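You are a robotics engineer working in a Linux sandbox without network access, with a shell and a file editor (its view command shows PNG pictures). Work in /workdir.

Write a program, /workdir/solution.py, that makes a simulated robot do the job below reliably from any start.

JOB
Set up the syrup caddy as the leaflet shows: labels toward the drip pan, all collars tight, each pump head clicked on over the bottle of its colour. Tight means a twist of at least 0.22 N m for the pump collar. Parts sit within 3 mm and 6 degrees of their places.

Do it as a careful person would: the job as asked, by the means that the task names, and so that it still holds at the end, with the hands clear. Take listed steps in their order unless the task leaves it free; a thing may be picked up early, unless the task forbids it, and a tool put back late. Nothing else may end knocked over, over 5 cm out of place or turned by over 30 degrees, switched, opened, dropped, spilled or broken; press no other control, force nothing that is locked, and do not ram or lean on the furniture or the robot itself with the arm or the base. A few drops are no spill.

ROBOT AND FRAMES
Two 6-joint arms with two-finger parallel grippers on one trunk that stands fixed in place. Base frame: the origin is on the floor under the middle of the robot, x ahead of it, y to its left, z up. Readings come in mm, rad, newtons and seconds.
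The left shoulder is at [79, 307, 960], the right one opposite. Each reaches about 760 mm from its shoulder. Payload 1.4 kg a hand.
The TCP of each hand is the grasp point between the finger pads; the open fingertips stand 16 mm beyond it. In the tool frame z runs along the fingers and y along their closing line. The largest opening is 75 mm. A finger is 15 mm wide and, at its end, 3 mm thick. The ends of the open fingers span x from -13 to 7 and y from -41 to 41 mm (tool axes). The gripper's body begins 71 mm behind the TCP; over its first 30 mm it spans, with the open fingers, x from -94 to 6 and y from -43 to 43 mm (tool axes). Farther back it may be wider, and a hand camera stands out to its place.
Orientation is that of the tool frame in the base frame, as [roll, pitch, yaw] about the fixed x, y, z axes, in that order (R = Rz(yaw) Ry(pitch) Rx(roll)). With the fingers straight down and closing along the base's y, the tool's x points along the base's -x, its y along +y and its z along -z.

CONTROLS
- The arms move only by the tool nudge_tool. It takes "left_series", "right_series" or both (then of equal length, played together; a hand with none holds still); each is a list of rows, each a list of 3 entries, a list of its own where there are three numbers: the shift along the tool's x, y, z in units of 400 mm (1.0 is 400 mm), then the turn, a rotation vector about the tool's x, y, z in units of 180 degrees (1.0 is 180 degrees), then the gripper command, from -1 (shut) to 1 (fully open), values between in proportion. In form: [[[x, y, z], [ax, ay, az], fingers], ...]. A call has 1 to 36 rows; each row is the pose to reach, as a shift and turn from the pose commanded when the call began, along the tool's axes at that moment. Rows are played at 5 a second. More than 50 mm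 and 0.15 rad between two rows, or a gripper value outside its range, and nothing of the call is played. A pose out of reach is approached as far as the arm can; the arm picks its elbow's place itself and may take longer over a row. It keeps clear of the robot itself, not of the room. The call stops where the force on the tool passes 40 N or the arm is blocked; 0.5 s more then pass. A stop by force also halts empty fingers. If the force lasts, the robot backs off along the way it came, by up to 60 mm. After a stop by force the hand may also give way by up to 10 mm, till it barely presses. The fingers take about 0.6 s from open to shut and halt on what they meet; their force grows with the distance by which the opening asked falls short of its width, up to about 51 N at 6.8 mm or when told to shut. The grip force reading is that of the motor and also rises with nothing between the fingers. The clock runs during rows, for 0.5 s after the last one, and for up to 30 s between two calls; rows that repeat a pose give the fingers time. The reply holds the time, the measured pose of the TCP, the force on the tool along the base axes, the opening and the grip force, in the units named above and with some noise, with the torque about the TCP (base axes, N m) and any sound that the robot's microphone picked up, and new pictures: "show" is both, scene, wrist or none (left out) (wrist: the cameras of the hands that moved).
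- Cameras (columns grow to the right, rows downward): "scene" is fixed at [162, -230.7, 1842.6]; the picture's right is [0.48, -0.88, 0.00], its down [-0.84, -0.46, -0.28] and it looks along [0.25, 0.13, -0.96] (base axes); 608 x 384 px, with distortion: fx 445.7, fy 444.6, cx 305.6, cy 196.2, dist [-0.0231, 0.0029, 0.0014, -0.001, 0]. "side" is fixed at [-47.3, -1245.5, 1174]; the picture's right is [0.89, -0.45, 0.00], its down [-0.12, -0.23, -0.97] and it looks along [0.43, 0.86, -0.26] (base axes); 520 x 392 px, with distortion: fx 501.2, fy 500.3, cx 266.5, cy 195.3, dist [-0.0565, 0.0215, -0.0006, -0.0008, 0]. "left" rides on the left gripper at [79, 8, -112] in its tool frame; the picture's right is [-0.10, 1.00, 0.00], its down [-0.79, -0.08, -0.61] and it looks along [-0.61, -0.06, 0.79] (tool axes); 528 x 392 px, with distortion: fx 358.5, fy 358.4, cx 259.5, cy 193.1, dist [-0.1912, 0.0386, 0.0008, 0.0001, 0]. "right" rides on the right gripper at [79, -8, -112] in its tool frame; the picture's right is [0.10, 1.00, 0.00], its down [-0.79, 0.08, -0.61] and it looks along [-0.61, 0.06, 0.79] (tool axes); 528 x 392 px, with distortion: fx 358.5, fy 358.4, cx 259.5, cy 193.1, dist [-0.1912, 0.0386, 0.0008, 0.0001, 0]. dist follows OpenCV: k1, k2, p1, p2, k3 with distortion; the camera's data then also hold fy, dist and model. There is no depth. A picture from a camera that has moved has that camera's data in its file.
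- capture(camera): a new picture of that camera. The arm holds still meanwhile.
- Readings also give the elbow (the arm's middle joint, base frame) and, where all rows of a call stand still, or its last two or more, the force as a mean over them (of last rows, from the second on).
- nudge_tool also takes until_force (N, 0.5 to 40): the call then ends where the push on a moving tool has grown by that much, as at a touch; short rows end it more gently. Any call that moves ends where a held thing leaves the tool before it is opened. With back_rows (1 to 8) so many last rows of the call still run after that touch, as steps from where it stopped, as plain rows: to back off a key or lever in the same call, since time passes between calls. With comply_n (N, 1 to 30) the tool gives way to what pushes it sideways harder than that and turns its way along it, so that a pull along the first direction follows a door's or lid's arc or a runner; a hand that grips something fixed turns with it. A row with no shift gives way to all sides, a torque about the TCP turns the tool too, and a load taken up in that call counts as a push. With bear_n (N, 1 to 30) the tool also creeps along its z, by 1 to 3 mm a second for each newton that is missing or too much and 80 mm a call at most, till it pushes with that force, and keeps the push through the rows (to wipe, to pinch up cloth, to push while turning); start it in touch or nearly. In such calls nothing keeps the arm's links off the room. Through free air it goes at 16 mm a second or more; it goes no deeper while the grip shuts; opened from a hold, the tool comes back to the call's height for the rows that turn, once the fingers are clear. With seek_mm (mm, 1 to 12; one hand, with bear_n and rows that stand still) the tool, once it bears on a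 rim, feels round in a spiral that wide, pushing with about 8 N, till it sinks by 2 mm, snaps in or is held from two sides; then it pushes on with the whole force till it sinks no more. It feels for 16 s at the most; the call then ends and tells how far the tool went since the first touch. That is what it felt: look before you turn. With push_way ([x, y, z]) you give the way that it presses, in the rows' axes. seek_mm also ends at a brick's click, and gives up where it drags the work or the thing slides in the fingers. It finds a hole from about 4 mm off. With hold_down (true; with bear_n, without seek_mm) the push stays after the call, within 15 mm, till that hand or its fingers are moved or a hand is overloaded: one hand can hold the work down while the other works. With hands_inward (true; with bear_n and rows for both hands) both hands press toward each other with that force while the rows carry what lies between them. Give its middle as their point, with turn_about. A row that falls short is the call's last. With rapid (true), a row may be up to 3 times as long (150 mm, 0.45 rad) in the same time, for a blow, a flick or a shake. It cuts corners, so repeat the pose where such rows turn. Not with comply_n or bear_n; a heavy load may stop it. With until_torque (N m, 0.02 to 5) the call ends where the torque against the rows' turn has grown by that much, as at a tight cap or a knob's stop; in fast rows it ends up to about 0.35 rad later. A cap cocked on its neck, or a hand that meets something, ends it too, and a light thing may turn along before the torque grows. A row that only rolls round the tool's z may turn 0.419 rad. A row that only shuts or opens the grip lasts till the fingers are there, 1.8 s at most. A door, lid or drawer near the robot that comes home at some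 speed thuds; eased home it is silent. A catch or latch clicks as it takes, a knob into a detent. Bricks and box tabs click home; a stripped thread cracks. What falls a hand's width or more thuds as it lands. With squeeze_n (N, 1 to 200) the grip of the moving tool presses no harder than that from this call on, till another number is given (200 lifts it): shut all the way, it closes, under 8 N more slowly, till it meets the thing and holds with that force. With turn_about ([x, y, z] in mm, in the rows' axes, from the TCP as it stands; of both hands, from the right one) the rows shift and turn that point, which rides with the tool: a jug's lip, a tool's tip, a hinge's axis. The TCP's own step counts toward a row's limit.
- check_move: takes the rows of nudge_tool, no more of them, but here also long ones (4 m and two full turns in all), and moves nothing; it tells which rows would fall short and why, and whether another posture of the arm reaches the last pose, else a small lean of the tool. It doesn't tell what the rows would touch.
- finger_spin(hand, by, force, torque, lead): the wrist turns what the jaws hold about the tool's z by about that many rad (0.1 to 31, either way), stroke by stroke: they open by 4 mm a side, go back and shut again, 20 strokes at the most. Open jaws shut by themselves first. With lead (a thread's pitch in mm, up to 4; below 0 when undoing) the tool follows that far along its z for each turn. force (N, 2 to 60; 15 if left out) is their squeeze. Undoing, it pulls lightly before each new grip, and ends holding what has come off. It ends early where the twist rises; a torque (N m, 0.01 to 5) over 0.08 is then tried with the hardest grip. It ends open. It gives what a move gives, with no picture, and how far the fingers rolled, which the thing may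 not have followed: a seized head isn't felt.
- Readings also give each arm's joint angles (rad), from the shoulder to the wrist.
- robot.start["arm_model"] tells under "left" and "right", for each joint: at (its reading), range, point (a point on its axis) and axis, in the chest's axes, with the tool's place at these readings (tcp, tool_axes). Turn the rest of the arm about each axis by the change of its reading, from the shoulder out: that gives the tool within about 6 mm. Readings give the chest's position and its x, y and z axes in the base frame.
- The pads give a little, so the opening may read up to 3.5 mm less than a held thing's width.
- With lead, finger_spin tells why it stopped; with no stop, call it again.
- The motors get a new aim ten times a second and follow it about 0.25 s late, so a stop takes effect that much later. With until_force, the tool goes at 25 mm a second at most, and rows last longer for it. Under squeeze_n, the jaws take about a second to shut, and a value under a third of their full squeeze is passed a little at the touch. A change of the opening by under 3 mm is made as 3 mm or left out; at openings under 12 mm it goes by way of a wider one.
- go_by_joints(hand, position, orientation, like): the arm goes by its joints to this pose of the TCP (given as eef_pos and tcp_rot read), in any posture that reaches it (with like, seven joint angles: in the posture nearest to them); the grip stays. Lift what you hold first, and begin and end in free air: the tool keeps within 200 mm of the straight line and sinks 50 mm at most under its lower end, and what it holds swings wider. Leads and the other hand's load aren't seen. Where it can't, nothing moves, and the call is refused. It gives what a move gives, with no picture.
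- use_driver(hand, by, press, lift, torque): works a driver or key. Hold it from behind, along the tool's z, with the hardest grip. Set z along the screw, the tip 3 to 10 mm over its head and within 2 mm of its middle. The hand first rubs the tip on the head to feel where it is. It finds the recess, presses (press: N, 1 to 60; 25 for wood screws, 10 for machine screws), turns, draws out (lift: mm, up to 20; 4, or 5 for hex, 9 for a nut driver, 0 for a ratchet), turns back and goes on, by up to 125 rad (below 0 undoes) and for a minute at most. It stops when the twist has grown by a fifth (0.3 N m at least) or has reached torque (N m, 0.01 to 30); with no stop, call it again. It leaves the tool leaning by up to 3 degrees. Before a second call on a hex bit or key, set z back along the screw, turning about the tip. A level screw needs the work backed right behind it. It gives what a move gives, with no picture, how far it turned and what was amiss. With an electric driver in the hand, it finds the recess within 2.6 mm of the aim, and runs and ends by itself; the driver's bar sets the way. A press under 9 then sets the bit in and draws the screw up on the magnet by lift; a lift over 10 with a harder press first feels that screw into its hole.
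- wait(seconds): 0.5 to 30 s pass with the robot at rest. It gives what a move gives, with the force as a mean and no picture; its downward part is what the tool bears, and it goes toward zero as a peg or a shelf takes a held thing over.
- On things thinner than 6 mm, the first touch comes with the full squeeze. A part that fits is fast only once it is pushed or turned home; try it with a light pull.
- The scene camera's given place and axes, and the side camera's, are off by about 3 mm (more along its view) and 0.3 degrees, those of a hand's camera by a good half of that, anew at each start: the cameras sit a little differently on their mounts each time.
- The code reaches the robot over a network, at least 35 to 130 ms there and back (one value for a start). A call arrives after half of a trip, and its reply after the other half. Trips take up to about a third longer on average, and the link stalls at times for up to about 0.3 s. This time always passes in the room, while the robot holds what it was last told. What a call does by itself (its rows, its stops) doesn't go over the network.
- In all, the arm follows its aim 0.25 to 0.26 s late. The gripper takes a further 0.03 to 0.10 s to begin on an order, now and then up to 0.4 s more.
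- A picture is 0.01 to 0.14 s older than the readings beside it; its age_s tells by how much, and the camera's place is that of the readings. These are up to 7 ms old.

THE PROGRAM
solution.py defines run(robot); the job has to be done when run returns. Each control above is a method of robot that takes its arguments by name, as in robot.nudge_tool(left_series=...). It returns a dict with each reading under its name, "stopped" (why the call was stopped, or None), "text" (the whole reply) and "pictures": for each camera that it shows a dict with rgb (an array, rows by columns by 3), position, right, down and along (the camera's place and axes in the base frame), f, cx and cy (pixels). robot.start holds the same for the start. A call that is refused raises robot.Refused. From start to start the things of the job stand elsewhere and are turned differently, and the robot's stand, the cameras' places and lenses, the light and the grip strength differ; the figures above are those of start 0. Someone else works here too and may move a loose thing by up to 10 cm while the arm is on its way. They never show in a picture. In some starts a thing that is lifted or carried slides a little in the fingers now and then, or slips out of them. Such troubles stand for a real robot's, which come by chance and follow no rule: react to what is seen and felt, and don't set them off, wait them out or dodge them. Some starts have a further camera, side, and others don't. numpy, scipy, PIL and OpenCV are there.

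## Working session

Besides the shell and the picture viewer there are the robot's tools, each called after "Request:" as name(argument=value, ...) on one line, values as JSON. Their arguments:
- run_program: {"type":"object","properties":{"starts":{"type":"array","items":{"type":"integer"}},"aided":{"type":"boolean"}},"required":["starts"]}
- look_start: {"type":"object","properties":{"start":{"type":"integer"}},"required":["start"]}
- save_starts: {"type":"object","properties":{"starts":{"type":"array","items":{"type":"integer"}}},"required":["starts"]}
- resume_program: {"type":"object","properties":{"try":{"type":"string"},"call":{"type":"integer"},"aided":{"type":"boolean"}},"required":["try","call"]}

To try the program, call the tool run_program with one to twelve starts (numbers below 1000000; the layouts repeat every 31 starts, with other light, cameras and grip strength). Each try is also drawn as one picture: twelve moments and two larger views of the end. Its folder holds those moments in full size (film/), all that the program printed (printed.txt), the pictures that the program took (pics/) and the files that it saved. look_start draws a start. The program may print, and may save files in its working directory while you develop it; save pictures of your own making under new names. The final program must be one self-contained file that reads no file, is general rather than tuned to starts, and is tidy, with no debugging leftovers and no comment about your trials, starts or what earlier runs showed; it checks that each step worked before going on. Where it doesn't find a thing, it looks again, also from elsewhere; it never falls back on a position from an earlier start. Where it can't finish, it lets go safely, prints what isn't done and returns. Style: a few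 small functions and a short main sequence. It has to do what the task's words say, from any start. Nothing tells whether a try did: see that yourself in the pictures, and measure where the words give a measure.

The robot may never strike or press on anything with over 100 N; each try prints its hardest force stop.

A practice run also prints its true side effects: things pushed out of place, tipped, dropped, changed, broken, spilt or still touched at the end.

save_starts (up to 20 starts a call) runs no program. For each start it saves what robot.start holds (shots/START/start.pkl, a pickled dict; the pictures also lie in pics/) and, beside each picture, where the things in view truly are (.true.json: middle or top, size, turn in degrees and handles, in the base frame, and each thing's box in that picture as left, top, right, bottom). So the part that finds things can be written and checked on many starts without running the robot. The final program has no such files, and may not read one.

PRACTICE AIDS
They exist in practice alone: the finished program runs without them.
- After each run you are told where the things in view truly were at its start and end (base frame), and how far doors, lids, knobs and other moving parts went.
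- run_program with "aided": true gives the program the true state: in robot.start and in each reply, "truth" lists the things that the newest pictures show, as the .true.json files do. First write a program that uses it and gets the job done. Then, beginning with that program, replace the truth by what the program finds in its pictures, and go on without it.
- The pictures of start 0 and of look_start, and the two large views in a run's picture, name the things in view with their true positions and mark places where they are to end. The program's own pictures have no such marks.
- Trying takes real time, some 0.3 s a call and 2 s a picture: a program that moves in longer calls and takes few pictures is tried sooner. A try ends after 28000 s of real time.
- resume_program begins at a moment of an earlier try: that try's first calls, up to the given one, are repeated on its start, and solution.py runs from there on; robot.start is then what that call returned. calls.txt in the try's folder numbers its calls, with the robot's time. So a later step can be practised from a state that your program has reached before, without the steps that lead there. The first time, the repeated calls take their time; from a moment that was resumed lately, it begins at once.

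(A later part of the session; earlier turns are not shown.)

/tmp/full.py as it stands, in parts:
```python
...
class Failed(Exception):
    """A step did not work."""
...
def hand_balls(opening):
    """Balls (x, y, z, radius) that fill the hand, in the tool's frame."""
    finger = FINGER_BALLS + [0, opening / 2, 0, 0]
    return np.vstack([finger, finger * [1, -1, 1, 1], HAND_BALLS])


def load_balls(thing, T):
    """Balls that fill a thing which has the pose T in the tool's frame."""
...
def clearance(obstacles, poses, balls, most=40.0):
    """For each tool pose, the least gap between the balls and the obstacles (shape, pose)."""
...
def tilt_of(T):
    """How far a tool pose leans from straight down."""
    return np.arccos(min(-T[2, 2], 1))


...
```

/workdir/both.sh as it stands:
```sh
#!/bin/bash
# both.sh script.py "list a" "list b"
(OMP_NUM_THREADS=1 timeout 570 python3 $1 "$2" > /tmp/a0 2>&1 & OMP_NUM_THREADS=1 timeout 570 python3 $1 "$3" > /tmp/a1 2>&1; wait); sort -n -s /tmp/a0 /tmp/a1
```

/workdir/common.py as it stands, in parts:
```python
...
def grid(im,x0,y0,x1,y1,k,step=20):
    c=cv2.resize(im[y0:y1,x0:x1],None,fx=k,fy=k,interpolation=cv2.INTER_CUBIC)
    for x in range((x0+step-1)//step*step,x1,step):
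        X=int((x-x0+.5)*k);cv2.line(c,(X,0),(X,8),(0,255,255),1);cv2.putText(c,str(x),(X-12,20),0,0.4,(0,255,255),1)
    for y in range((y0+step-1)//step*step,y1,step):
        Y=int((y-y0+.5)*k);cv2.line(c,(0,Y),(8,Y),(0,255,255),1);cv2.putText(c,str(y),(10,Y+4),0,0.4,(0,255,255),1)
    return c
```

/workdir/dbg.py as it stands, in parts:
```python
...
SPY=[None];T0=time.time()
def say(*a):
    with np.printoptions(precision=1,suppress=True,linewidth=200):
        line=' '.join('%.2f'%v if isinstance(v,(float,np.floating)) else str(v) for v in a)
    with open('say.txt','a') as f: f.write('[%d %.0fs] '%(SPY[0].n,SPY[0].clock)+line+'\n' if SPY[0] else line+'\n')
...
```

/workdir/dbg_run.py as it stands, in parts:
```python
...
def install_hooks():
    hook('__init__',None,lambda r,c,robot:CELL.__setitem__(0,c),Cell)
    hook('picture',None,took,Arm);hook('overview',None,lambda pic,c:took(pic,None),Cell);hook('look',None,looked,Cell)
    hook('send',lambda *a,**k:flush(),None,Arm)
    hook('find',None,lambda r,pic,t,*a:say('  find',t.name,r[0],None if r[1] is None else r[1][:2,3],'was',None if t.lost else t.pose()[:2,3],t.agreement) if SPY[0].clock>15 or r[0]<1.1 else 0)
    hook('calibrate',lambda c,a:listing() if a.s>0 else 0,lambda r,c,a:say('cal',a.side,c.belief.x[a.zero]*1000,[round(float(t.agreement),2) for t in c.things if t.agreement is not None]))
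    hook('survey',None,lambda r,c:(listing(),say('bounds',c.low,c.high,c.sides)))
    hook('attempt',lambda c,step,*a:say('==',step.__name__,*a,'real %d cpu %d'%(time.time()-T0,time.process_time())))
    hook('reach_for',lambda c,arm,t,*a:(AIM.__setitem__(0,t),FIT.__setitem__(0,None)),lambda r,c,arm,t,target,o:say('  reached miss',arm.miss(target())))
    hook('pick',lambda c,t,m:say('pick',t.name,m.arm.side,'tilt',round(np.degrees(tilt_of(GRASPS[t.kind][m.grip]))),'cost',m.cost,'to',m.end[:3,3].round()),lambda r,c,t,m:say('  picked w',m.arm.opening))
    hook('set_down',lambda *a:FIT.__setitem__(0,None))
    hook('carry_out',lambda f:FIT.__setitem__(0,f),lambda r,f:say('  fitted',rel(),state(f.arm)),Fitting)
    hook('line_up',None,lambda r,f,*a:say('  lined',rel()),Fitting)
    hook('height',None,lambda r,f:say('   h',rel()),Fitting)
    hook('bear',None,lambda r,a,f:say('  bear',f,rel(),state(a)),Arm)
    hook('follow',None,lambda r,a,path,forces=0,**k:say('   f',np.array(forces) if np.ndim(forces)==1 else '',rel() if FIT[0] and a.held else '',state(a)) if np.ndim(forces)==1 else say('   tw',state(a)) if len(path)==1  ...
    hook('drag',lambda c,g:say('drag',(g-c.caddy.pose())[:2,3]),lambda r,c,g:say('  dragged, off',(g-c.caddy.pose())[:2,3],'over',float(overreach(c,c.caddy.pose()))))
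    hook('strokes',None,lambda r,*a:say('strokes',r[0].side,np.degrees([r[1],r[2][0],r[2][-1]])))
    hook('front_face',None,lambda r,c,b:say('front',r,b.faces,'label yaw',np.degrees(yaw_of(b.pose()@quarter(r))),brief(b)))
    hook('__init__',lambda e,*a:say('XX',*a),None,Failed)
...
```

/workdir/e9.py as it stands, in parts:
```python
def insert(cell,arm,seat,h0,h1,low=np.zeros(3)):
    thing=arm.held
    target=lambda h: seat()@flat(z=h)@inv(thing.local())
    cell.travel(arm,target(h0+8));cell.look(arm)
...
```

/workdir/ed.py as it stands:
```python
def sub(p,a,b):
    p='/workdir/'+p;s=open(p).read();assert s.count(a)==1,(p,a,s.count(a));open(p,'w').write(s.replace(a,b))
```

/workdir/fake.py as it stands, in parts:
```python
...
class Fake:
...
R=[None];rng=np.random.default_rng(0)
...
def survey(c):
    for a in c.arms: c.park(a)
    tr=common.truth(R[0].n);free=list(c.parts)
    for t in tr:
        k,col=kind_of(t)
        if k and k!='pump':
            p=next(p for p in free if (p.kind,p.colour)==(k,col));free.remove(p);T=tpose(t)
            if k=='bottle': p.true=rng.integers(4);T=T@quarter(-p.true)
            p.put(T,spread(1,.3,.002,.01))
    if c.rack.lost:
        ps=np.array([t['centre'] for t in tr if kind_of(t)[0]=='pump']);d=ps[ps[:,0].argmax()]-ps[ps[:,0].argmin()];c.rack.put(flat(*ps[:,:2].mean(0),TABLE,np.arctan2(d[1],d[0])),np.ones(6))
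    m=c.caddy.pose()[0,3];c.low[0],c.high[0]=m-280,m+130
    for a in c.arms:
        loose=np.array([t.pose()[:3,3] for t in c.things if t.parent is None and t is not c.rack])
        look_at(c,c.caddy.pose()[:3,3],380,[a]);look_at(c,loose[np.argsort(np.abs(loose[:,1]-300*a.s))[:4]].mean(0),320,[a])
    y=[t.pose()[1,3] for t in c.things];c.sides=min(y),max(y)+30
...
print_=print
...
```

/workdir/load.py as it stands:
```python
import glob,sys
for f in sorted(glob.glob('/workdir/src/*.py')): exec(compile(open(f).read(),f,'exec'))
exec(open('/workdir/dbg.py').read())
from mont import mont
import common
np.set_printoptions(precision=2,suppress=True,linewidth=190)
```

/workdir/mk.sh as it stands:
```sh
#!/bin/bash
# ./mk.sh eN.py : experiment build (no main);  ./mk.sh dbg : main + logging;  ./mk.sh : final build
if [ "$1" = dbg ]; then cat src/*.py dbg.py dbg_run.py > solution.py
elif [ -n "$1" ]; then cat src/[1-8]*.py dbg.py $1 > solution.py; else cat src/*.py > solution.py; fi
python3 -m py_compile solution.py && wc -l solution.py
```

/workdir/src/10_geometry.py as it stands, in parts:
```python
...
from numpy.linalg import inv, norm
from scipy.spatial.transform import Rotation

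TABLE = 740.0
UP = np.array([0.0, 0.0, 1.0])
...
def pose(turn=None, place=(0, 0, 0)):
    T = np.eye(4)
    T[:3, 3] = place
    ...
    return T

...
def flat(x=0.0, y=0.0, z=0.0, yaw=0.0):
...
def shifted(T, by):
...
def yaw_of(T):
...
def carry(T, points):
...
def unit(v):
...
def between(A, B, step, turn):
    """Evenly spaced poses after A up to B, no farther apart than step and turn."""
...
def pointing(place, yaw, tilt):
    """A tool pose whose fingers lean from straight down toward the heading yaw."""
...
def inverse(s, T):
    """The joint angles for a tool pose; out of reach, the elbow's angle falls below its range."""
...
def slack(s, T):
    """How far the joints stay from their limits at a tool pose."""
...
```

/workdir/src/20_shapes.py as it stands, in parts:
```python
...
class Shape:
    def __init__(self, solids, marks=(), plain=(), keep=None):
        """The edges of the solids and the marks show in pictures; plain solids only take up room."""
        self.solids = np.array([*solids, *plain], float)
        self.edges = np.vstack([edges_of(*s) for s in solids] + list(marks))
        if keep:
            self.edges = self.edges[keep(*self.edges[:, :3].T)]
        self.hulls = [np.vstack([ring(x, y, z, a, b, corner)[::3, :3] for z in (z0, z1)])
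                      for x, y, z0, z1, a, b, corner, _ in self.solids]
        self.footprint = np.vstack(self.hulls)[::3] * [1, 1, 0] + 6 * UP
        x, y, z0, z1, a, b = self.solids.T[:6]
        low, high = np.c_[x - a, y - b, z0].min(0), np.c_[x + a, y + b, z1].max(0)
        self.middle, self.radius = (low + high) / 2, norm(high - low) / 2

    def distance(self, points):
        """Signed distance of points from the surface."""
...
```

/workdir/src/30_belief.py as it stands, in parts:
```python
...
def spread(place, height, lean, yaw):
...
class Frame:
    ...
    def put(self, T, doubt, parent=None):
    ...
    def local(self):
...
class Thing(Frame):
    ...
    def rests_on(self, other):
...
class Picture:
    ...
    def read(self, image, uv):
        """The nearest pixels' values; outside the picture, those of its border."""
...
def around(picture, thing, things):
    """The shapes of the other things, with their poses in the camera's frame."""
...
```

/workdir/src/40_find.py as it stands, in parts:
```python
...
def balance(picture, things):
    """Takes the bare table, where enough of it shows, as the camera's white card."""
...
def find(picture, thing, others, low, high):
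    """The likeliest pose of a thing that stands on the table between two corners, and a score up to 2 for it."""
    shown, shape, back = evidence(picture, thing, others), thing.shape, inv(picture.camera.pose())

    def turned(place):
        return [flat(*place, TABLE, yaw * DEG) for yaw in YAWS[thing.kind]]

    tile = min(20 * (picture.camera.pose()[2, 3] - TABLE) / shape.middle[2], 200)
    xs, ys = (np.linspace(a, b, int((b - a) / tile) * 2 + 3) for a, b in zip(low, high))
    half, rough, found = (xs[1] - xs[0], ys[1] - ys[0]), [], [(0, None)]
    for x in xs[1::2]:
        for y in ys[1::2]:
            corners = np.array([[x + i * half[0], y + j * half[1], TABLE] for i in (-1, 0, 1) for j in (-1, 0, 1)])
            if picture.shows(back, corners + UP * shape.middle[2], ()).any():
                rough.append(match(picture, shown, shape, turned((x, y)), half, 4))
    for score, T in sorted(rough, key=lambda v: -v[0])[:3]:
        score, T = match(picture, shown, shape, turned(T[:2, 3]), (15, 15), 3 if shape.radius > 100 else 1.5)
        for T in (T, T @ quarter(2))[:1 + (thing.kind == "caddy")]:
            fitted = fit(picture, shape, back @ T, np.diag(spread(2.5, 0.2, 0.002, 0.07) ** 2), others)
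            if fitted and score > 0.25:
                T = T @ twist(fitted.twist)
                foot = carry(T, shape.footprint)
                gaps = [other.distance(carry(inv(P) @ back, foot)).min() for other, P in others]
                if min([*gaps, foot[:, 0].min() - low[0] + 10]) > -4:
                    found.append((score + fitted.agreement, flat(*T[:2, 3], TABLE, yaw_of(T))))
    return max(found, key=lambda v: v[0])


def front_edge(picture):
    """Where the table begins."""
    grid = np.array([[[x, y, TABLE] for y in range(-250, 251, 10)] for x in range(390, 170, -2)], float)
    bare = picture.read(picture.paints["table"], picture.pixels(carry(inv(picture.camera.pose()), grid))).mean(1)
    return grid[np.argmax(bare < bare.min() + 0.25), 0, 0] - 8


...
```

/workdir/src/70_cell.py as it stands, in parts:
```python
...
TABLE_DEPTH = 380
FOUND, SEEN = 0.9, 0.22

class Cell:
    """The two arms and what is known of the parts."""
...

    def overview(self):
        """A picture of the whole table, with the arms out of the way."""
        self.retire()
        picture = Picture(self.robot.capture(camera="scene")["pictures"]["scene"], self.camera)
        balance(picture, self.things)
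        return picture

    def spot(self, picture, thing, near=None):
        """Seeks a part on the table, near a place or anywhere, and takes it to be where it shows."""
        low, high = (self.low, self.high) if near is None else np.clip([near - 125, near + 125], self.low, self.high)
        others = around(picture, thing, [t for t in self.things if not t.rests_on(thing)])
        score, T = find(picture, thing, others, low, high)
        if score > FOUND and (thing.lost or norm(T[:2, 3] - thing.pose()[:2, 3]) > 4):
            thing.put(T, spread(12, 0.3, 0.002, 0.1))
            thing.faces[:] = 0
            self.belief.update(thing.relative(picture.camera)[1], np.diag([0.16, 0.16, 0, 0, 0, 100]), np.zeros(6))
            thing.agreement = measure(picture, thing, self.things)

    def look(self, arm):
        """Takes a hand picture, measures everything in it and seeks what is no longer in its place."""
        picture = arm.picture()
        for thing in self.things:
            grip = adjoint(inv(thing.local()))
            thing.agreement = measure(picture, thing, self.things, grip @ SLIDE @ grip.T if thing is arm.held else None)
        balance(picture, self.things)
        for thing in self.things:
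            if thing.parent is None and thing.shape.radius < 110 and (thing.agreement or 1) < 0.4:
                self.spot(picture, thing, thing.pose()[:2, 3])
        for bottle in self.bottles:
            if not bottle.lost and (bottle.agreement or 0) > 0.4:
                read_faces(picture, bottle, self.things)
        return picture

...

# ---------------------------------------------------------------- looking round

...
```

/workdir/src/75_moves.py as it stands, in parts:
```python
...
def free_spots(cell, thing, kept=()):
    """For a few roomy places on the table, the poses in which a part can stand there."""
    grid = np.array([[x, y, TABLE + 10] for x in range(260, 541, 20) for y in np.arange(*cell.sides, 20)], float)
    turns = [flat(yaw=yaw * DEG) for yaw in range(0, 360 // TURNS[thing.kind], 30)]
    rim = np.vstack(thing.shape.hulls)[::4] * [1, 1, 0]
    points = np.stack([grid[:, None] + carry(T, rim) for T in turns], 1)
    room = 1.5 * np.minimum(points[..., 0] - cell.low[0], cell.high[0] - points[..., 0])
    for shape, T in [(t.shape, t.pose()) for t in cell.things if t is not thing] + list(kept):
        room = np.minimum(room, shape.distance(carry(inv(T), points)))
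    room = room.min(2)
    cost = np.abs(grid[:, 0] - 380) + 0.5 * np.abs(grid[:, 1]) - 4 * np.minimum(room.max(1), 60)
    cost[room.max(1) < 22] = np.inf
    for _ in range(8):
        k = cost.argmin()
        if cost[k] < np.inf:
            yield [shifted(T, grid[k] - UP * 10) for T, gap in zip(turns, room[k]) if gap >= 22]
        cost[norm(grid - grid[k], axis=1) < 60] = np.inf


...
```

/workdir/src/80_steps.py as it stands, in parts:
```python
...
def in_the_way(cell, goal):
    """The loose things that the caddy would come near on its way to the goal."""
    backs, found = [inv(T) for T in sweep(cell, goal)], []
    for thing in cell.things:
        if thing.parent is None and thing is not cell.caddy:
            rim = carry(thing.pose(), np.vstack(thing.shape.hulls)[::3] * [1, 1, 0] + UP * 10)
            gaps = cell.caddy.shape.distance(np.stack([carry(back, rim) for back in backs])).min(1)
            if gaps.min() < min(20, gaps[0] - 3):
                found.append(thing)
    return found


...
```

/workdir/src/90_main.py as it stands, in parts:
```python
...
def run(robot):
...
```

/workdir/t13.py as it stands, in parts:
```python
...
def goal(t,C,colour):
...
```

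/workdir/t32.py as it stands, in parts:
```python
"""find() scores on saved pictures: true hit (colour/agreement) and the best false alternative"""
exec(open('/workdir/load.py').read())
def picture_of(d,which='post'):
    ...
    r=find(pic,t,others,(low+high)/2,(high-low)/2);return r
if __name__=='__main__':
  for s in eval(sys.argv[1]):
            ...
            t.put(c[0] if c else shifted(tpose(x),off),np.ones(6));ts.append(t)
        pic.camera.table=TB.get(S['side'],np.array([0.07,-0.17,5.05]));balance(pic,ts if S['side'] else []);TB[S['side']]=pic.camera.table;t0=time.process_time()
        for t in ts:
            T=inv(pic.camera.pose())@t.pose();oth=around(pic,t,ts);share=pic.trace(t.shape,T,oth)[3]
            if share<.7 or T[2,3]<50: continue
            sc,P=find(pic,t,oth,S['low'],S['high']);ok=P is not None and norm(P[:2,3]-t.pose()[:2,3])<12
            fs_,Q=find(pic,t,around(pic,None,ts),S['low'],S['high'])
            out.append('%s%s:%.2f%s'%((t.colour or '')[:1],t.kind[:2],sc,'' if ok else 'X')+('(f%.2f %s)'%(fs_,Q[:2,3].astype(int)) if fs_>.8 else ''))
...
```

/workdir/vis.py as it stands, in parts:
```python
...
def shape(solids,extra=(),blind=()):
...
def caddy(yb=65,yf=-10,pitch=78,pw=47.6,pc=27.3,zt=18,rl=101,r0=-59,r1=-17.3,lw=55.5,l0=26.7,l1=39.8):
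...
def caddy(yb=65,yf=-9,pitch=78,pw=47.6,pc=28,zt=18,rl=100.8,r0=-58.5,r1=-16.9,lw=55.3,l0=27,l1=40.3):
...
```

```bash
cd /workdir && cat > /tmp/p.py <<'E'
import sys;sys.path.insert(0,'/workdir')
from ed import sub
sub('src/40_find.py','range(390, 170, -2)','range(390, 150, -2)')
sub('src/40_find.py','''                foot = carry(T, shape.footprint)
                gaps = [other.distance(carry(inv(P) @ back, foot)).min() for other, P in others]
                if min([*gaps, foot[:, 0].min() - low[0] + 10]) > -4:
                    found.append((score + fitted.agreement, flat(*T[:2, 3], TABLE, yaw_of(T))))
    return max(found, key=lambda v: v[0])
''','''                found.append((score + fitted.agreement, flat(*T[:2, 3], TABLE, yaw_of(T))))
    return sorted(found, key=lambda v: -v[0])
''')
sub('src/40_find.py','(xs[1] - xs[0], ys[1] - ys[0]), [], [(0, None)]','(xs[1] - xs[0], ys[1] - ys[0]), [], []')
sub('src/40_find.py','"""The likeliest pose of a thing that stands on the table between two corners, and a score up to 2 for it."""','"""The likeliest poses of a thing that stands on the table between two corners, with scores up to 2."""')
sub('src/40_find.py','key=lambda v: -v[0])[:3]:','key=lambda v: -v[0])[:4]:')
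sub('src/70_cell.py','''        others = around(picture, thing, [t for t in self.things if not t.rests_on(thing)])
        score, T = find(picture, thing, others, low, high)
        if score > FOUND and (thing.lost or norm(T[:2, 3] - thing.pose()[:2, 3]) > 4):
            thing.put(T, spread(12, 0.3, 0.002, 0.1))
''','''        others = [t for t in self.things if not t.rests_on(thing)]
        found = [T for score, T in find(picture, thing, around(picture, thing, others), low, high)
                 if score > FOUND and self.room(carry(T, thing.shape.footprint), others) > -5]
        if found and (thing.lost or norm(found[0][:2, 3] - thing.pose()[:2, 3]) > 4):
            thing.put(found[0], spread(12, 0.3, 0.002, 0.1))
''')
sub('src/70_cell.py','''    def overview(self):''','''    def room(self, points, others):
        """How far a cloud of points stays from other things and from the table's front and back."""
        gaps = [points[..., 0] - self.low[0] + 5, self.high[0] - points[..., 0] + 15]
        return np.min(gaps + [t.shape.distance(carry(inv(t.pose()), points)) for t in others], (0, -1))

    def overview(self):''')
sub('src/70_cell.py','thing.shape.radius < 110 and','thing not in (self.caddy, self.rack) and')
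sub('src/70_cell.py','''            if thing.parent is None and thing not in (self.caddy, self.rack) and (thing.agreement or 1) < 0.4:''','''            if thing.parent is None and thing not in (self.caddy, self.rack) and (thing.agreement or 1) < 0.4:''')
sub('dbg_run.py',"lambda r,pic,t,*a:say('  find',t.name,r[0],None if r[1] is None else r[1][:2,3],'was',None if t.lost else t.pose()[:2,3],t.agreement) if SPY[0].clock>15 or r[0]<1.1 else 0","lambda r,pic,t,*a:say('  find',t.name,[(round(float(s),2),*T[:2,3].astype(int).tolist()) for s,T in r[:2]],'was',None if t.lost else t.pose()[:2,3],t.agreement) if SPY[0].clock>15 or not r or r[0][0]<1.1 else 0")
sub('t32.py',"sc,P=find(pic,t,oth,S['low'],S['high']);","sc,P=best(pic,t,[u for u in ts if u is not t]);")
sub('t32.py',"fs_,Q=find(pic,t,around(pic,None,ts),S['low'],S['high'])","fs_,Q=best(pic,t,ts)")
sub('t32.py',"if __name__=='__main__':","""class C: room=Cell.room
def best(pic,t,ts):
    r=[(s,T) for s,T in find(pic,t,around(pic,None,ts),C.low,C.high) if C().room(carry(T,t.shape.footprint),ts)>-5];return r[0] if r else (0,None)
if __name__=='__main__':""")
sub('t32.py',"t0=time.process_time()\n","t0=time.process_time()\n        if not S['side']: e=front_edge(pic);C.low=np.array([e,[t for t in ts if t.kind=='rack'][0].pose()[1,3]-30]);C.high=np.array([e+380,600])\n")
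sub('t32.py',"if share<.7 or","if S['side'] and t.kind in('caddy','rack') or share<.7 or")
E
python3 /tmp/p.py; ./both.sh t32.py "[2,4,6,8,11,13]" "[14,16,21,22,27,30]"
```

```text
2 s ca:1.38 ybo:1.12 rbo:1.37 bbo:1.52 pa:1.33 co:1.39 yhe:1.30 co:1.48 rhe:1.18 co:1.47 bhe:1.34 ra:1.18 0.4s
2 l pa:1.33 0.4s
2 l co:1.73(f1.10 [434  88]) yhe:1.47 co:1.71(f1.10 [434  88]) rhe:1.53 bhe:1.34 0.2s
2 r rbo:1.17 co:1.72(f1.13 [432  11]) co:1.75(f1.13 [432  11]) 0.2s
2 r ybo:1.34 co:1.53(f1.14 [432  12]) co:1.73(f1.14 [432  12]) co:1.76(f1.14 [432  12]) bhe:1.65 0.2s
4 s ca:1.33 ybo:1.19 rbo:1.42 bbo:1.24 pa:1.33(f0.83 [371 608]) co:1.49(f0.83 [332 564]) yhe:1.25 co:1.49(f0.83 [332 564]) rhe:1.35 co:1.57(f0.83 [332 564]) bhe:1.39 ra:1.04 0.3s
4 l 0.0s
4 l bbo:1.35 rhe:1.62(f1.14 [439 308]) bhe:1.72(f1.14 [439 308]) 0.3s
4 r bbo:1.13 rhe:1.63 0.4s
4 r co:1.58(f1.15 [347 -71]) yhe:1.51 co:1.68(f1.15 [347 -71]) co:1.79(f1.15 [347 -71]) 0.1s
6 s ca:1.51 ybo:1.18 rbo:1.53 bbo:1.33 pa:1.32 co:1.54 yhe:1.37 co:1.56 rhe:1.33 co:1.41 bhe:1.35 ra:1.21 0.3s
6 l 0.0s
6 l rbo:1.35 bbo:1.51 co:1.68(f1.07 [402 293]) 0.4s
6 r yhe:1.43 co:1.69 0.2s
6 r ybo:1.23 bbo:1.17 rhe:1.64 0.5s
8 s ca:1.29 ybo:1.26 rbo:1.48 bbo:1.31 pa:1.51(f0.80 [ 331 -510]) co:1.58(f0.94 [ 320 -492]) yhe:1.21 co:1.63(f0.94 [ 320 -492]) rhe:1.40 co:1.62(f0.94 [ 320 -492]) bhe:1.42 ra:1.21 0.4s
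8 l 0.0s
8 l rbo:1.33 co:1.69 yhe:1.60 co:1.60 co:1.66 bhe:1.61 0.3s
8 r bbo:1.25 rhe:1.66 0.4s
8 r bbo:1.38 co:1.76(f1.14 [308 -82]) yhe:1.50 co:1.78(f1.14 [308 -82]) rhe:1.51 co:1.71(f1.14 [308 -82]) 0.3s
11 s ca:1.30 ybo:1.41 rbo:1.36 bbo:1.09 pa:1.31 co:1.55 yhe:1.25 co:1.56 rhe:1.45 co:1.59 bhe:1.43 ra:1.25 0.4s
11 l pa:1.16 0.5s
11 l ybo:0.91 rbo:1.31 bbo:1.30 yhe:1.45 co:1.67 bhe:1.35 0.4s
11 r ybo:1.24 co:1.64 0.4s
11 r yhe:1.52(f1.07 [407  15]) co:1.62 rhe:1.69(f1.07 [407  15]) co:1.78 0.2s
13 s ca:1.61 ybo:1.36 rbo:1.38 bbo:1.47 pa:1.26 co:1.58 yhe:1.39 co:1.65 rhe:1.35 co:1.61 bhe:1.48 ra:1.10 0.4s
13 l pa:1.49 0.5s
13 l ybo:1.49 rbo:1.21 rhe:1.59 co:1.60 bhe:1.69 0.4s
13 r rbo:1.38 co:1.71 0.3s
13 r bbo:1.45 0.7s
14 s ca:1.28 ybo:1.41 rbo:1.47 bbo:1.25 pa:1.48 co:1.60 yhe:1.10 co:1.30 rhe:1.41 co:1.37 bhe:1.26 ra:1.26 0.4s
14 l 0.0s
14 l bbo:1.49 co:1.71(f1.07 [362  79]) rhe:1.33 bhe:1.53 0.3s
14 r rbo:1.22 rhe:1.46 0.4s
14 r ybo:1.23 co:1.75 rhe:1.51 bhe:1.28 0.3s
16 s ca:1.36 ybo:0.86 rbo:1.48 bbo:1.23 pa:1.42 co:1.52 yhe:1.38 co:1.56 rhe:1.39 co:1.50 bhe:1.35 ra:1.12 0.4s
16 l 0.0s
16 l rbo:1.37 pa:1.23 yhe:1.26(f1.10 [362  97]) co:1.69(f1.08 [419 197]) rhe:1.72(f1.11 [362  97]) co:1.71(f1.08 [419 197]) 0.3s
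16 r ybo:1.21 bbo:1.44 0.4s
16 r ybo:0.72 bbo:1.17 co:1.75(f1.11 [400   7]) rhe:1.27 co:1.56(f1.11 [400   7]) bhe:1.30 0.3s
21 s ca:1.58 ybo:1.45 rbo:1.43 bbo:1.19 pa:1.17 co:1.62 yhe:1.13 co:1.61 rhe:1.43 co:1.45 bhe:1.53 ra:1.11 0.4s
21 l ybo:1.21 0.5s
21 l rbo:1.29 bbo:1.34 co:1.69(f1.05 [398 115]) 0.4s
21 r rbo:1.36 yhe:0.88 co:1.73 0.3s
21 r ybo:1.13 yhe:1.18 co:1.75(f1.12 [393 112]) 0.3s
22 s ca:1.43 ybo:1.17 rbo:1.28 bbo:1.41 pa:1.51 co:1.59 yhe:1.34 co:1.61 rhe:1.33 co:1.67 bhe:1.30 ra:1.18 0.4s
22 l 0.0s
22 l ybo:1.39 rbo:1.29 co:1.78 rhe:1.61 0.4s
22 r rbo:1.35 pa:1.36 rhe:1.57 0.5s
22 r bbo:1.41 pa:1.39 co:1.60 bhe:1.53 0.4s
27 s ca:1.47 ybo:1.09 rbo:1.40 bbo:1.33 pa:0.89 co:1.48 yhe:1.20 co:1.34 rhe:1.57 co:1.60 bhe:1.26 ra:1.18 0.4s
27 l bbo:1.36 0.5s
27 l ybo:1.33 rbo:1.06 co:1.73(f1.00 [524 136]) rhe:1.77(f1.14 [427 119]) co:1.63(f1.00 [524 136]) bhe:1.68(f1.14 [427 119]) 0.3s
27 r yhe:1.45 rhe:1.64 bhe:1.49 0.3s
27 r co:1.65 yhe:1.45(f1.13 [421 116]) rhe:1.76(f1.13 [421 116]) co:1.76 bhe:1.48(f1.13 [421 116]) 0.2s
30 s ca:1.58 ybo:1.29 rbo:1.51 bbo:1.30 pa:1.44 co:1.57 yhe:1.49 co:1.36 rhe:1.53 co:1.54 bhe:1.53 ra:1.19 0.4s
30 l 0.0s
30 l ybo:1.33 bbo:1.02 co:1.64(f1.01 [394  59]) yhe:1.42(f1.00 [271  -5]) rhe:1.60(f1.00 [271  -5]) co:1.63(f1.01 [394  59]) bhe:1.59(f1.00 [271  -5]) 0.4s
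30 r ybo:1.35 0.5s
30 r yhe:1.35 rhe:1.68 0.3s
```

```bash
cd /workdir && cat > /tmp/p.py <<'E'
import sys;sys.path.insert(0,'/workdir')
from ed import sub
sub('src/20_shapes.py','''        self.footprint = np.vstack(self.hulls)[::3] * [1, 1, 0] + 6 * UP
''','''        self.footprint = np.vstack([np.vstack(self.hulls)[::4] * [k, k, 0] for k in (1, 0.4)]) + 7.5 * UP
''')
sub('src/70_cell.py','FOUND, SEEN = 0.9, 0.22','''FOUND = {"caddy": 0.95, "rack": 0.85, "pan": 0.95, "bottle": 0.75, "pump": 1.1, "collar": 1.15, "head": 0.85}
SEEN = 0.22''')
sub('src/70_cell.py','score > FOUND and','score > FOUND[thing.kind] and')
sub('src/75_moves.py','''    rim = np.vstack(thing.shape.hulls)[::4] * [1, 1, 0]
    points = np.stack([grid[:, None] + carry(T, rim) for T in turns], 1)
    room = 1.5 * np.minimum(points[..., 0] - cell.low[0], cell.high[0] - points[..., 0])
    for shape, T in [(t.shape, t.pose()) for t in cell.things if t is not thing] + list(kept):
        room = np.minimum(room, shape.distance(carry(inv(T), points)))
    room = room.min(2)
''','''    points = np.stack([grid[:, None] + carry(T, thing.shape.footprint) for T in turns], 1)
    room = cell.room(points, [(t.shape, t.pose()) for t in cell.things if t is not thing] + list(kept))
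''')
sub('src/75_moves.py','[[x, y, TABLE + 10] for x in range(260, 541, 20)','[[x, y, TABLE] for x in range(260, 541, 20)')
sub('src/75_moves.py','grid[k] - UP * 10)','grid[k])')
sub('src/70_cell.py','''    def room(self, points, others):
        """How far a cloud of points stays from other things and from the table's front and back."""
        gaps = [points[..., 0] - self.low[0] + 5, self.high[0] - points[..., 0] + 15]
        return np.min(gaps + [t.shape.distance(carry(inv(t.pose()), points)) for t in others], (0, -1))
''','''    def room(self, points, obstacles):
        """How far a cloud of points stays from obstacles and from the table's front and back."""
        gaps = [points[..., 0] - self.low[0] + 8, self.high[0] - points[..., 0] + 10]
        return np.min(gaps + [shape.distance(carry(inv(T), points)) for shape, T in obstacles], (0, -1))
''')
sub('src/70_cell.py','self.room(carry(T, thing.shape.footprint), others) > -5]','self.room(carry(T, thing.shape.footprint), standing) > -5]')
sub('src/70_cell.py','''        found = [T for score''','''        standing = [(t.shape, t.pose()) for t in others]
        found = [T for score''')
sub('src/80_steps.py','rim = carry(thing.pose(), np.vstack(thing.shape.hulls)[::3] * [1, 1, 0] + UP * 10)','rim = carry(thing.pose(), thing.shape.footprint)')
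sub('t32.py','footprint),ts)','footprint),[(u.shape,u.pose()) for u in ts])')
sub('fake.py','m=c.caddy.pose()[0,3];c.low[0],c.high[0]=m-280,m+130','pic=Picture(R[0].start["pictures"]["scene"],c.camera);balance(pic,[]);c.low[0]=front_edge(pic);c.high[0]=c.low[0]+380')
E
python3 /tmp/p.py; ./both.sh t32.py "[2,8]" "[16,27]" | grep -c "(f1"; ./both.sh fake.py "range(0,31,2)" "range(1,31,2)"
```

```text
0
0 919s 92p cpu15 pa:r10 co:r25 v DRAG[-45 -40] over5 bo:r25 o bo:l25 v bo:r15 bo:l35 v bo:r20 pu:r30 pu:r30 pu:r35 co:r20 co:r20 co:r30 Tr15/170 Tr10/210 Tr10/210 he:l15 v he:r15 he:r15 he:r15
1 982s 97p cpu20 pa:r10 v DRAG[-90  20] over2 pa:r30 bo:r35 o o bo:l35 bo:l35 pu:r25 pu:r30 pu:r35 co:r30 co:l20 v co:r20 co:r20 Tr15/200 Tr15/199 Tr15/200 he:l15 v he:r15 he:l15 v he:r15 he:l10 v he:r15
2 977s 96p cpu17 pa:r15 DRAG[-90 -20] over9 bo:l35 bo:l20 v bo:r20 o bo:l15 v bo:r20 pu:r25 pu:r25 pu:r25 co:l30 co:r20 co:r20 Tr15/160 Tr15/199 Tr15/200 he:l15 v he:r15 he:l30 v he:r15 he:l15 v he:r15
3 937s 91p cpu18 pa:r20 co:l10 v DRAG[-120  -20] over1 bo:l20 bo:l20 bo:l20 v bo:r25 pu:r30 pu:r30 pu:r35 co:l15 co:l25 co:l30 Tl15/210 Tr15/169 Tr10/210 he:l15 he:l35(6) v he:r15 he:l35 v he:r15
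4 919s 89p cpu14 pa:r10 DRAG[-60 -40] over6 o bo:l35 bo:l25 v bo:r20 o bo:l25 v bo:r20 pu:r25 pu:r25 pu:r25 co:l30 co:r25 co:r15 Tr15/160 Tr15/199 Tr15/200 he:r15 he:r15 he:l15 v he:r15
5 157s 23p cpu20 pa:r20 co:r10 v DRAG[-165  -20] over0 bo:l30 o bo:l20 v !put_bottle: there is no free way for the hand v !put_bottle: there is no free way for the hand v !put_bottle: there is no free way for the hand v !put_bottle: there is no free way for the hand v !put_bottle: there is no free way for the hand v !retire: there is no free way for the hand v !retire: there is no free way for the hand v !retire: there is no free way for the hand v !retire: there is no free way for the hand v !retire: there is no free way for the hand _ _ _ _ _ _ _ _ _ _ _ _ _ _
6 902s 88p cpu16 pa:r15 DRAG[-75   0] over0 bo:r30 o bo:l15 v bo:r20 bo:r15 pu:r25 pu:r25 pu:r25 co:l30 co:l10 v co:r25 co:r15 Tr15/180 Tr15/199 Tr15/200 he:r15 he:r15 he:l10 v he:r15
7 1204s 163p cpu69 pa:r20 co:l10 v co:l20 v DRAG[-135    0] over0 bo:l25 bo:l30 bo:l10 v bo:r25 pu:r30 pu:r25 pu:r25 co:l20 co:l25 co:l30 Tl10/210 Tr10/190 Tr15/200 he:l10 v he:l15 he:l10(32) v he:l10(32) v he:l10(32) v he:l10(32) v !put_head: no good grip was found for the red head he:l10(32) v he:l10(32) v he:l10(32) v he:l10(32) v !put_head: no good grip was found for the red head he:l10(32) v he:l10(32) v he:l10(32) v he:l10(32) v !put_head: no good grip was found for the red head he:l10(32) v he:l10(32) v he:l10(32) v he:l10(32) v !put_head: no good grip was found for the red head he:l10(32) v he:l10(32) v he:l10(32) v he:l10(32) v !put_head: no good grip was found for the red head _ _
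8 858s 82p cpu14 pa:r10 DRAG[-30   0] over0 o o o bo:r30 bo:r35 bo:r15 pu:r25 pu:r25 pu:r30 co:r20 co:r20 co:r20 Tr10/210 Tr15/200 Tr15/200 he:l15 v he:r15 he:r15 he:r15
9 973s 95p cpu17 pa:r10 DRAG[-30 -20] over0 bo:l35 bo:l20 v bo:r15 bo:l25 v bo:r15 pu:r25 pu:r25 pu:r25 co:r25 co:r30 co:l10 v co:r15 Tr15/170 Tr15/199 Tr15/200 he:l15 v he:r15 he:r15 he:l10 v he:r15
10 947s 94p cpu20 pa:l20 DRAG[-135  -40] over2 o o bo:l15 bo:l20 o bo:l30 v bo:l30 pu:r35 pu:r30 pu:r35 co:l20 co:l20 co:l30 Tl10/210 Tr15/169 Tr15/200 he:l15 v he:l15 he:r25 v he:r15 he:l30 v he:r15
11 1015s 100p cpu25 pa:l40 v he:l15 v DRAG[-180  -40] over26 pa:l20 o bo:l25 bo:l35 bo:l20 v bo:r35 pu:r30 pu:r25 pu:r30 co:l25 co:l25(6) v co:r20 co:r20 Tr20/150 Tr10/210 Tr15/199 he:l25 he:l10 v he:r15 he:l20 v he:r15
12 978s 96p cpu22 pa:r15 he:l15 v DRAG[-120  -40] over5 o bo:l25 bo:l15 v bo:l35 bo:l25 v bo:r35 pu:r25 pu:r25 pu:r30 co:l25 co:r20 co:r20 Tr15/169 Tr15/199 Tr15/200 he:l10 v he:r15 he:r15 he:l15 v he:r15
13 967s 96p cpu16 DRAG[-45 -20] over12 pa:r15 DRAG[-15   0] over0 bo:r30 bo:l25 v bo:r20 o bo:r35 pu:r25 pu:r25 pu:r30 co:r30 co:l10 v co:r20 co:l30 Tr15/200 Tr15/199 Tr15/170 he:r15 he:l30 v he:r15 he:l15 v he:r15
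14 1096s 111p cpu32 pa:l20 v co:l10 v DRAG[-150    0] over0 pa:l20 bo:l50 v bo:l20 bo:l20 v bo:r30 bo:l20 v bo:r30 pu:r25 pu:r25 pu:r30 co:r20 co:l15 v co:r20 co:r25 Tr15/169 Tr15/199 Tr15/200 he:l5 v he:r15 he:l25 v he:r15 he:l10 v he:r15
15 1068s 111p cpu25 pa:r20 v DRAG[-135  -40] over0 pa:r15 bo:l50 v bo:r20 bo:l20 v bo:r20 bo:l25 v bo:r15 pu:r25 pu:r25 pu:r30 co:l10 v co:r20 co:l15 v co:r20 co:l10 v co:r20 Tr15/190 Tr10/210 Tr10/210 he:r15 he:l15 v he:r15 he:l30 v he:r15
16 891s 84p cpu18 pa:r10 DRAG[-60  20] over3 bo:r35 o bo:l20 v bo:r20 bo:r20 pu:r30 pu:r30 pu:r35 co:r30 co:r20 co:r30 Tr15/170 Tr10/190 Tr15/170 he:l35 v he:r15 he:r15 he:r15
17 125s 18p cpu20 pa:r15 DRAG[-90   0] over0 bo:l35 bo:l25 v !put_bottle: there is no free way for the hand v !put_bottle: there is no free way for the hand v !put_bottle: there is no free way for the hand v !put_bottle: there is no free way for the hand v !put_bottle: there is no free way for the hand v !retire: there is no free way for the hand v !retire: there is no free way for the hand v !retire: there is no free way for the hand v !retire: there is no free way for the hand v !retire: there is no free way for the hand _ _ _ _ _ _ _ _ _ _ _ _ _ _
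18 958s 92p cpu21 pa:r15 he:l15 v DRAG[-150    0] over0 bo:l25 o bo:l30 bo:l20 v bo:r25 pu:r25 pu:r25 pu:r25 co:l20 co:l30 co:r30 Tr10/190 Tr15/200 Tr15/199 he:r15 he:l15 v he:r15 he:l10 v he:r15
19 945s 91p cpu14 pa:r15 DRAG[-105  -40] over2 bo:l30 bo:l30 v bo:r25 bo:r25 pu:r25 pu:r25 pu:r30 co:l30 co:r20 co:l25 v co:r20 Tr15/170 Tr15/199 Tr15/200 he:l15 v he:r15 he:r15 he:l20 v he:r15
20 25s 4p cpu7 !put_pan: there is no room for the pan !put_pan: there is no room for the pan !put_pan: there is no room for the pan !put_pan: there is no room for the pan !put_pan: there is no room for the pan _ _ _ _ _ _ _ _ _ _ _ _ _ _ _ _ _
21 1012s 100p cpu18 pa:r15 v DRAG[-75 -60] over3 pa:r15 bo:l25 v bo:r10 bo:l20 v bo:r15 o bo:l30 pu:r25 pu:r25 pu:r30 co:r30 co:r20 co:l30 Tr15/200 Tr15/199 Tr15/160 he:l40 v he:r15 he:l30 v he:r15 he:l15 v he:r15
22 971s 92p cpu20 pa:r20 he:l15 v DRAG[-120   20] over28 bo:l20 o bo:l25 bo:l20 v bo:r35 pu:r35 pu:r30 pu:r25 co:l20 co:l30 co:r20 Tl15/130 Tr15/140 Tr15/199 he:l30 he:l15(7) v he:r15 he:l10(6) v he:r15
23 920s 91p cpu17 pa:r15 DRAG[-120    0] over0 bo:r25 bo:l20 v bo:r25 bo:l20 v bo:r25 pu:r25 pu:r25 pu:r25 co:r20 co:r15 co:r15 Tr10/210 Tr15/199 Tr15/200 he:l10 v he:r15 he:r15 he:l10 v he:r15
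24 945s 93p cpu17 pa:r10 DRAG[-15   0] over0 o bo:l15 v bo:r30 o bo:l15 v bo:r30 bo:r25 pu:r25 pu:r25 pu:r25 co:r20 co:r20 co:r20 Tr15/170 Tr15/200 Tr15/200 he:l15 v he:r15 he:r10 v he:r15 he:r15
25 983s 96p cpu19 pa:r20 DRAG[-150    0] over0 bo:r35 bo:l35 v bo:r25 o bo:l35 v bo:r20 pu:r25 pu:r25 pu:r25 co:r25 co:r30 co:l20 v co:r20 Tr15/180 Tr15/200 Tr15/200 he:l10 v he:r15 he:l15 v he:r15 he:r15
26 1017s 105p cpu21 pa:r30 he:r15 v co:l10 v co:l10 v DRAG[-105  -80] over41 o bo:l35 v o bo:l0 o bo:l20 v bo:l30 bo:l20 v bo:l35 pu:r40 pu:r30 pu:r30 co:l20 co:l25 co:r20 Tl20/140 Tr20/130 Tr10/210 he:l25 he:r30 he:l30 v he:r15
27 995s 100p cpu20 pa:r15 DRAG[-60 -40] over0 bo:l25 o bo:l15 v bo:l35 bo:l30 v bo:r20 pu:r25 pu:r25 pu:r25 co:l25 co:l15 v co:r20 co:l15 v co:r20 Tr15/169 Tr15/199 Tr15/200 he:r15 he:l15 v he:r15 he:l15 v he:r15
28 962s 97p cpu19 pa:r10 DRAG[-30   0] over0 bo:r20 o o bo:l25 v bo:r20 bo:l25 v bo:r15 pu:r25 pu:r25 pu:r25 co:r25 co:r20 co:r30 Tr10/210 Tr15/199 Tr15/200 he:l15 v he:r15 he:l40 v he:r15 he:l10 v he:r15
29 433s 92p cpu34 pa:l10 v DRAG[-75 -40] over0 pa:l5(32) v pa:l10(32) v pa:l15(32) v pa:l15(32) v !put_pan: no good grip was found for the pan pa:l15(32) v pa:l15(32) v pa:l15(32) v pa:l15(32) v !put_pan: no good grip was found for the pan pa:l15(32) v pa:l15(32) v pa:l15(32) v pa:l15(32) v !put_pan: no good grip was found for the pan pa:l15(32) v pa:l15(32) v pa:l15(32) v pa:l15(32) v !put_pan: no good grip was found for the pan pa:l15(32) v pa:l15(32) v pa:l15(32) v pa:l15(32) v !put_pan: no good grip was found for the pan _ _ _ _ _ _ _ _ _ _ _ _ _ _ _ _ _
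30 906s 86p cpu14 pa:r10 DRAG[-15   0] over0 o bo:r20 o bo:l35 v bo:r15 o bo:r15 pu:r25 pu:r30 pu:r35 co:r15 co:r20 co:r20 Tr15/200 Tr15/200 Tr15/170 he:r15 he:l30 v he:r15 he:r15
```

```bash
cd /workdir
cat > t36.py <<'E'
exec(open('/workdir/fake.py').read().split("if __name__")[0])
route0=route
def route(arm,goal,obst):
    try: return route0(arm,goal,obst)
    except Failed:
        balls=hand_balls(arm.opening)
        if arm.held: balls=np.vstack([balls,load_balls(arm.held,arm.held.local())])
        print_('start',arm.pose()[:3,3],np.degrees([yaw_of(arm.pose()),tilt_of(arm.pose())]),inverse(arm.s,arm.pose()),'goal',goal[:3,3],np.degrees([yaw_of(goal),tilt_of(goal)]),inverse(arm.s,goal),clearance(obst,[arm.pose(),goal],balls));raise SystemExit
for n in eval(sys.argv[1]):
    R[0]=Fake(n);R[0].n=n
    try: run(R[0])
    except SystemExit: pass
E
./both.sh t36.py "[5]" "[17]"
```

```text
start [585.69 250.4  848.38] [-18.  20.] [ 0.09  0.96  0.93  0.91  1.49 -0.21] goal [422.27  72.51 843.38] [-120.   20.] [ 0.52  0.68  1.43  1.02  1.22 -1.57] [19.93 20.  ]
start [599.22 249.92 847.93] [-9. 25.] [ 0.09  0.92  1.03  0.75  1.54 -0.06] goal [334.93  24.79 842.93] [-30.  25.] [0.81 0.36 1.99 0.38 1.69 0.26] [17.54 20.  ]
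```

```bash
cd /workdir && cat > /tmp/p.py <<'E'
import sys,re;sys.path.insert(0,'/workdir')
from ed import sub
s=open('/workdir/src/70_cell.py').read()
a=s.index('def route(');b=s.index('# ---------------------------------------------------------------- looking round')
s=s[:a]+'''def waypoints(s, T):
    """Poses above a tool pose, and toward the shoulder or aside from it."""
    inward = unit(np.r_[[60, 300 * s] - T[:2, 3], 0])
    steps = [(0, 0), (60, 0), (130, 0), (60, 80), (60, -80)]
    return [shifted(T, UP * up + inward * back + np.cross(UP, inward) * aside)
            for up in (0, 40, 80, 130, 190) for back, aside in steps][1:]


def route(arm, goal, obstacles):
    """Poses through which the hand and its load get to the goal with room to spare."""
    start, balls = arm.pose(), hand_balls(arm.opening)
    if arm.held:
        balls = np.vstack([balls, load_balls(arm.held, arm.held.local())])
    ends = clearance(obstacles, [start, goal], balls)

    def penalty(path):
        if min(slack(arm.s, T) for T in path[::2]) < min(0.06, slack(arm.s, start) - 0.01):
            return 1e4
        places = np.array([T[:3, 3] for T in path])
        need = np.minimum(22, np.minimum(*[gap - 2 + 0.25 * norm(places - T[:3, 3], axis=1)
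                                           for gap, T in zip(ends, (start, goal))]))
        return 15 * max(0, (need - clearance(obstacles, path, balls)).max())

    if penalty(between(start, goal, 12, 0.06)) == 0:
        return [goal]
    homes = [pointing((330, 230 * arm.s, z), -0.25 * arm.s, 0.3) for z in (960, 1030)]
    nodes = [start, goal] + [T for T in waypoints(arm.s, start) + waypoints(arm.s, goal) + homes if penalty([T]) < 90]
    cost = np.array([[len(between(A, B, 24, 0.12)) * 2.0 + 3 for B in nodes] for A in nodes])
    unchecked = np.ones(cost.shape, bool)
    for _ in range(900):
        total, before = dijkstra(cost, indices=0, return_predecessors=True)
        way = [1]
        while way[0]:
            way.insert(0, before[way[0]])
        legs = [leg for leg in zip(way, way[1:]) if unchecked[leg]]
        if total[1] > 300:
            break
        if not legs:
            return [nodes[k] for k in way[1:]]
        for i, j in legs:
            cost[i, j] += penalty(between(nodes[i], nodes[j], 12, 0.06))
            unchecked[i, j] = False
    raise Failed("there is no free way for the hand")


'''+s[b:]
open('/workdir/src/70_cell.py','w').write(s)
sub('src/10_geometry.py','from scipy.spatial','from scipy.sparse.csgraph import dijkstra\nfrom scipy.spatial')
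sub('src/70_cell.py','''    cost = np.array([[len(between(A, B, 24, 0.12)) * 2.0 + 3 for B in nodes] for A in nodes])
''','''    places, turns = np.array([T[:3, 3] for T in nodes]), np.array([T[:3, :3].ravel() for T in nodes])
    cost = 3 + np.hypot(norm(places - places[:, None], axis=2) / 12, norm(turns - turns[:, None], axis=2) * 12)
''')
E
python3 /tmp/p.py; ./both.sh fake.py "[5,0,2]" "[17,1,3]"
```

```text
0 914s 92p cpu12 pa:r10 co:r25 v DRAG[-45 -40] over5 bo:r25 o bo:l25 v bo:r15 bo:l35 v bo:r20 pu:r30 pu:r30 pu:r35 co:r20 co:r20 co:r30 Tr15/170 Tr10/210 Tr10/210 he:l15 v he:r15 he:r15 he:r15
1 977s 97p cpu16 pa:r10 v DRAG[-90  20] over2 pa:r30 bo:r35 o o bo:l35 bo:l35 pu:r25 pu:r30 pu:r35 co:r30 co:l20 v co:r20 co:r20 Tr15/200 Tr15/199 Tr15/200 he:l15 v he:r15 he:l15 v he:r15 he:l10 v he:r15
2 972s 96p cpu15 pa:r15 DRAG[-90 -20] over9 bo:l35 bo:l20 v bo:r20 o bo:l15 v bo:r20 pu:r25 pu:r25 pu:r25 co:l30 co:r20 co:r20 Tr15/160 Tr15/199 Tr15/200 he:l15 v he:r15 he:l30 v he:r15 he:l15 v he:r15
3 933s 91p cpu17 pa:r20 co:l10 v DRAG[-120  -20] over1 bo:l20 bo:l20 bo:l20 v bo:r25 pu:r30 pu:r30 pu:r35 co:l15 co:l25 co:l30 Tl15/210 Tr15/169 Tr10/210 he:l15 he:l35(6) v he:r15 he:l35 v he:r15
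5 987s 100p cpu17 pa:r20 co:r10 v DRAG[-165  -20] over0 bo:l30 o bo:l20 v bo:r20 bo:l20 v bo:r20 pu:r25 pu:r25 pu:r25 co:l20 co:r25 co:r15 Tr10/210 Tr15/200 Tr15/199 he:l15 v he:r15 he:l15 v he:r15 he:l15 v he:r15
17 888s 87p cpu12 pa:r15 DRAG[-90   0] over0 bo:l35 bo:l25 v bo:r20 bo:l20 v bo:r20 pu:r25 pu:r25 pu:r30 co:l30 co:l10 v co:r20 co:r30 Tr10/210 Tr15/199 Tr15/200 he:r15 he:r15 he:r15
```

```bash
cd /workdir && sed -i 's/if total\[1\] > 300:/if total[1] > 220:/' src/70_cell.py && ./mk.sh dbg
```

```text
1824 solution.py
```

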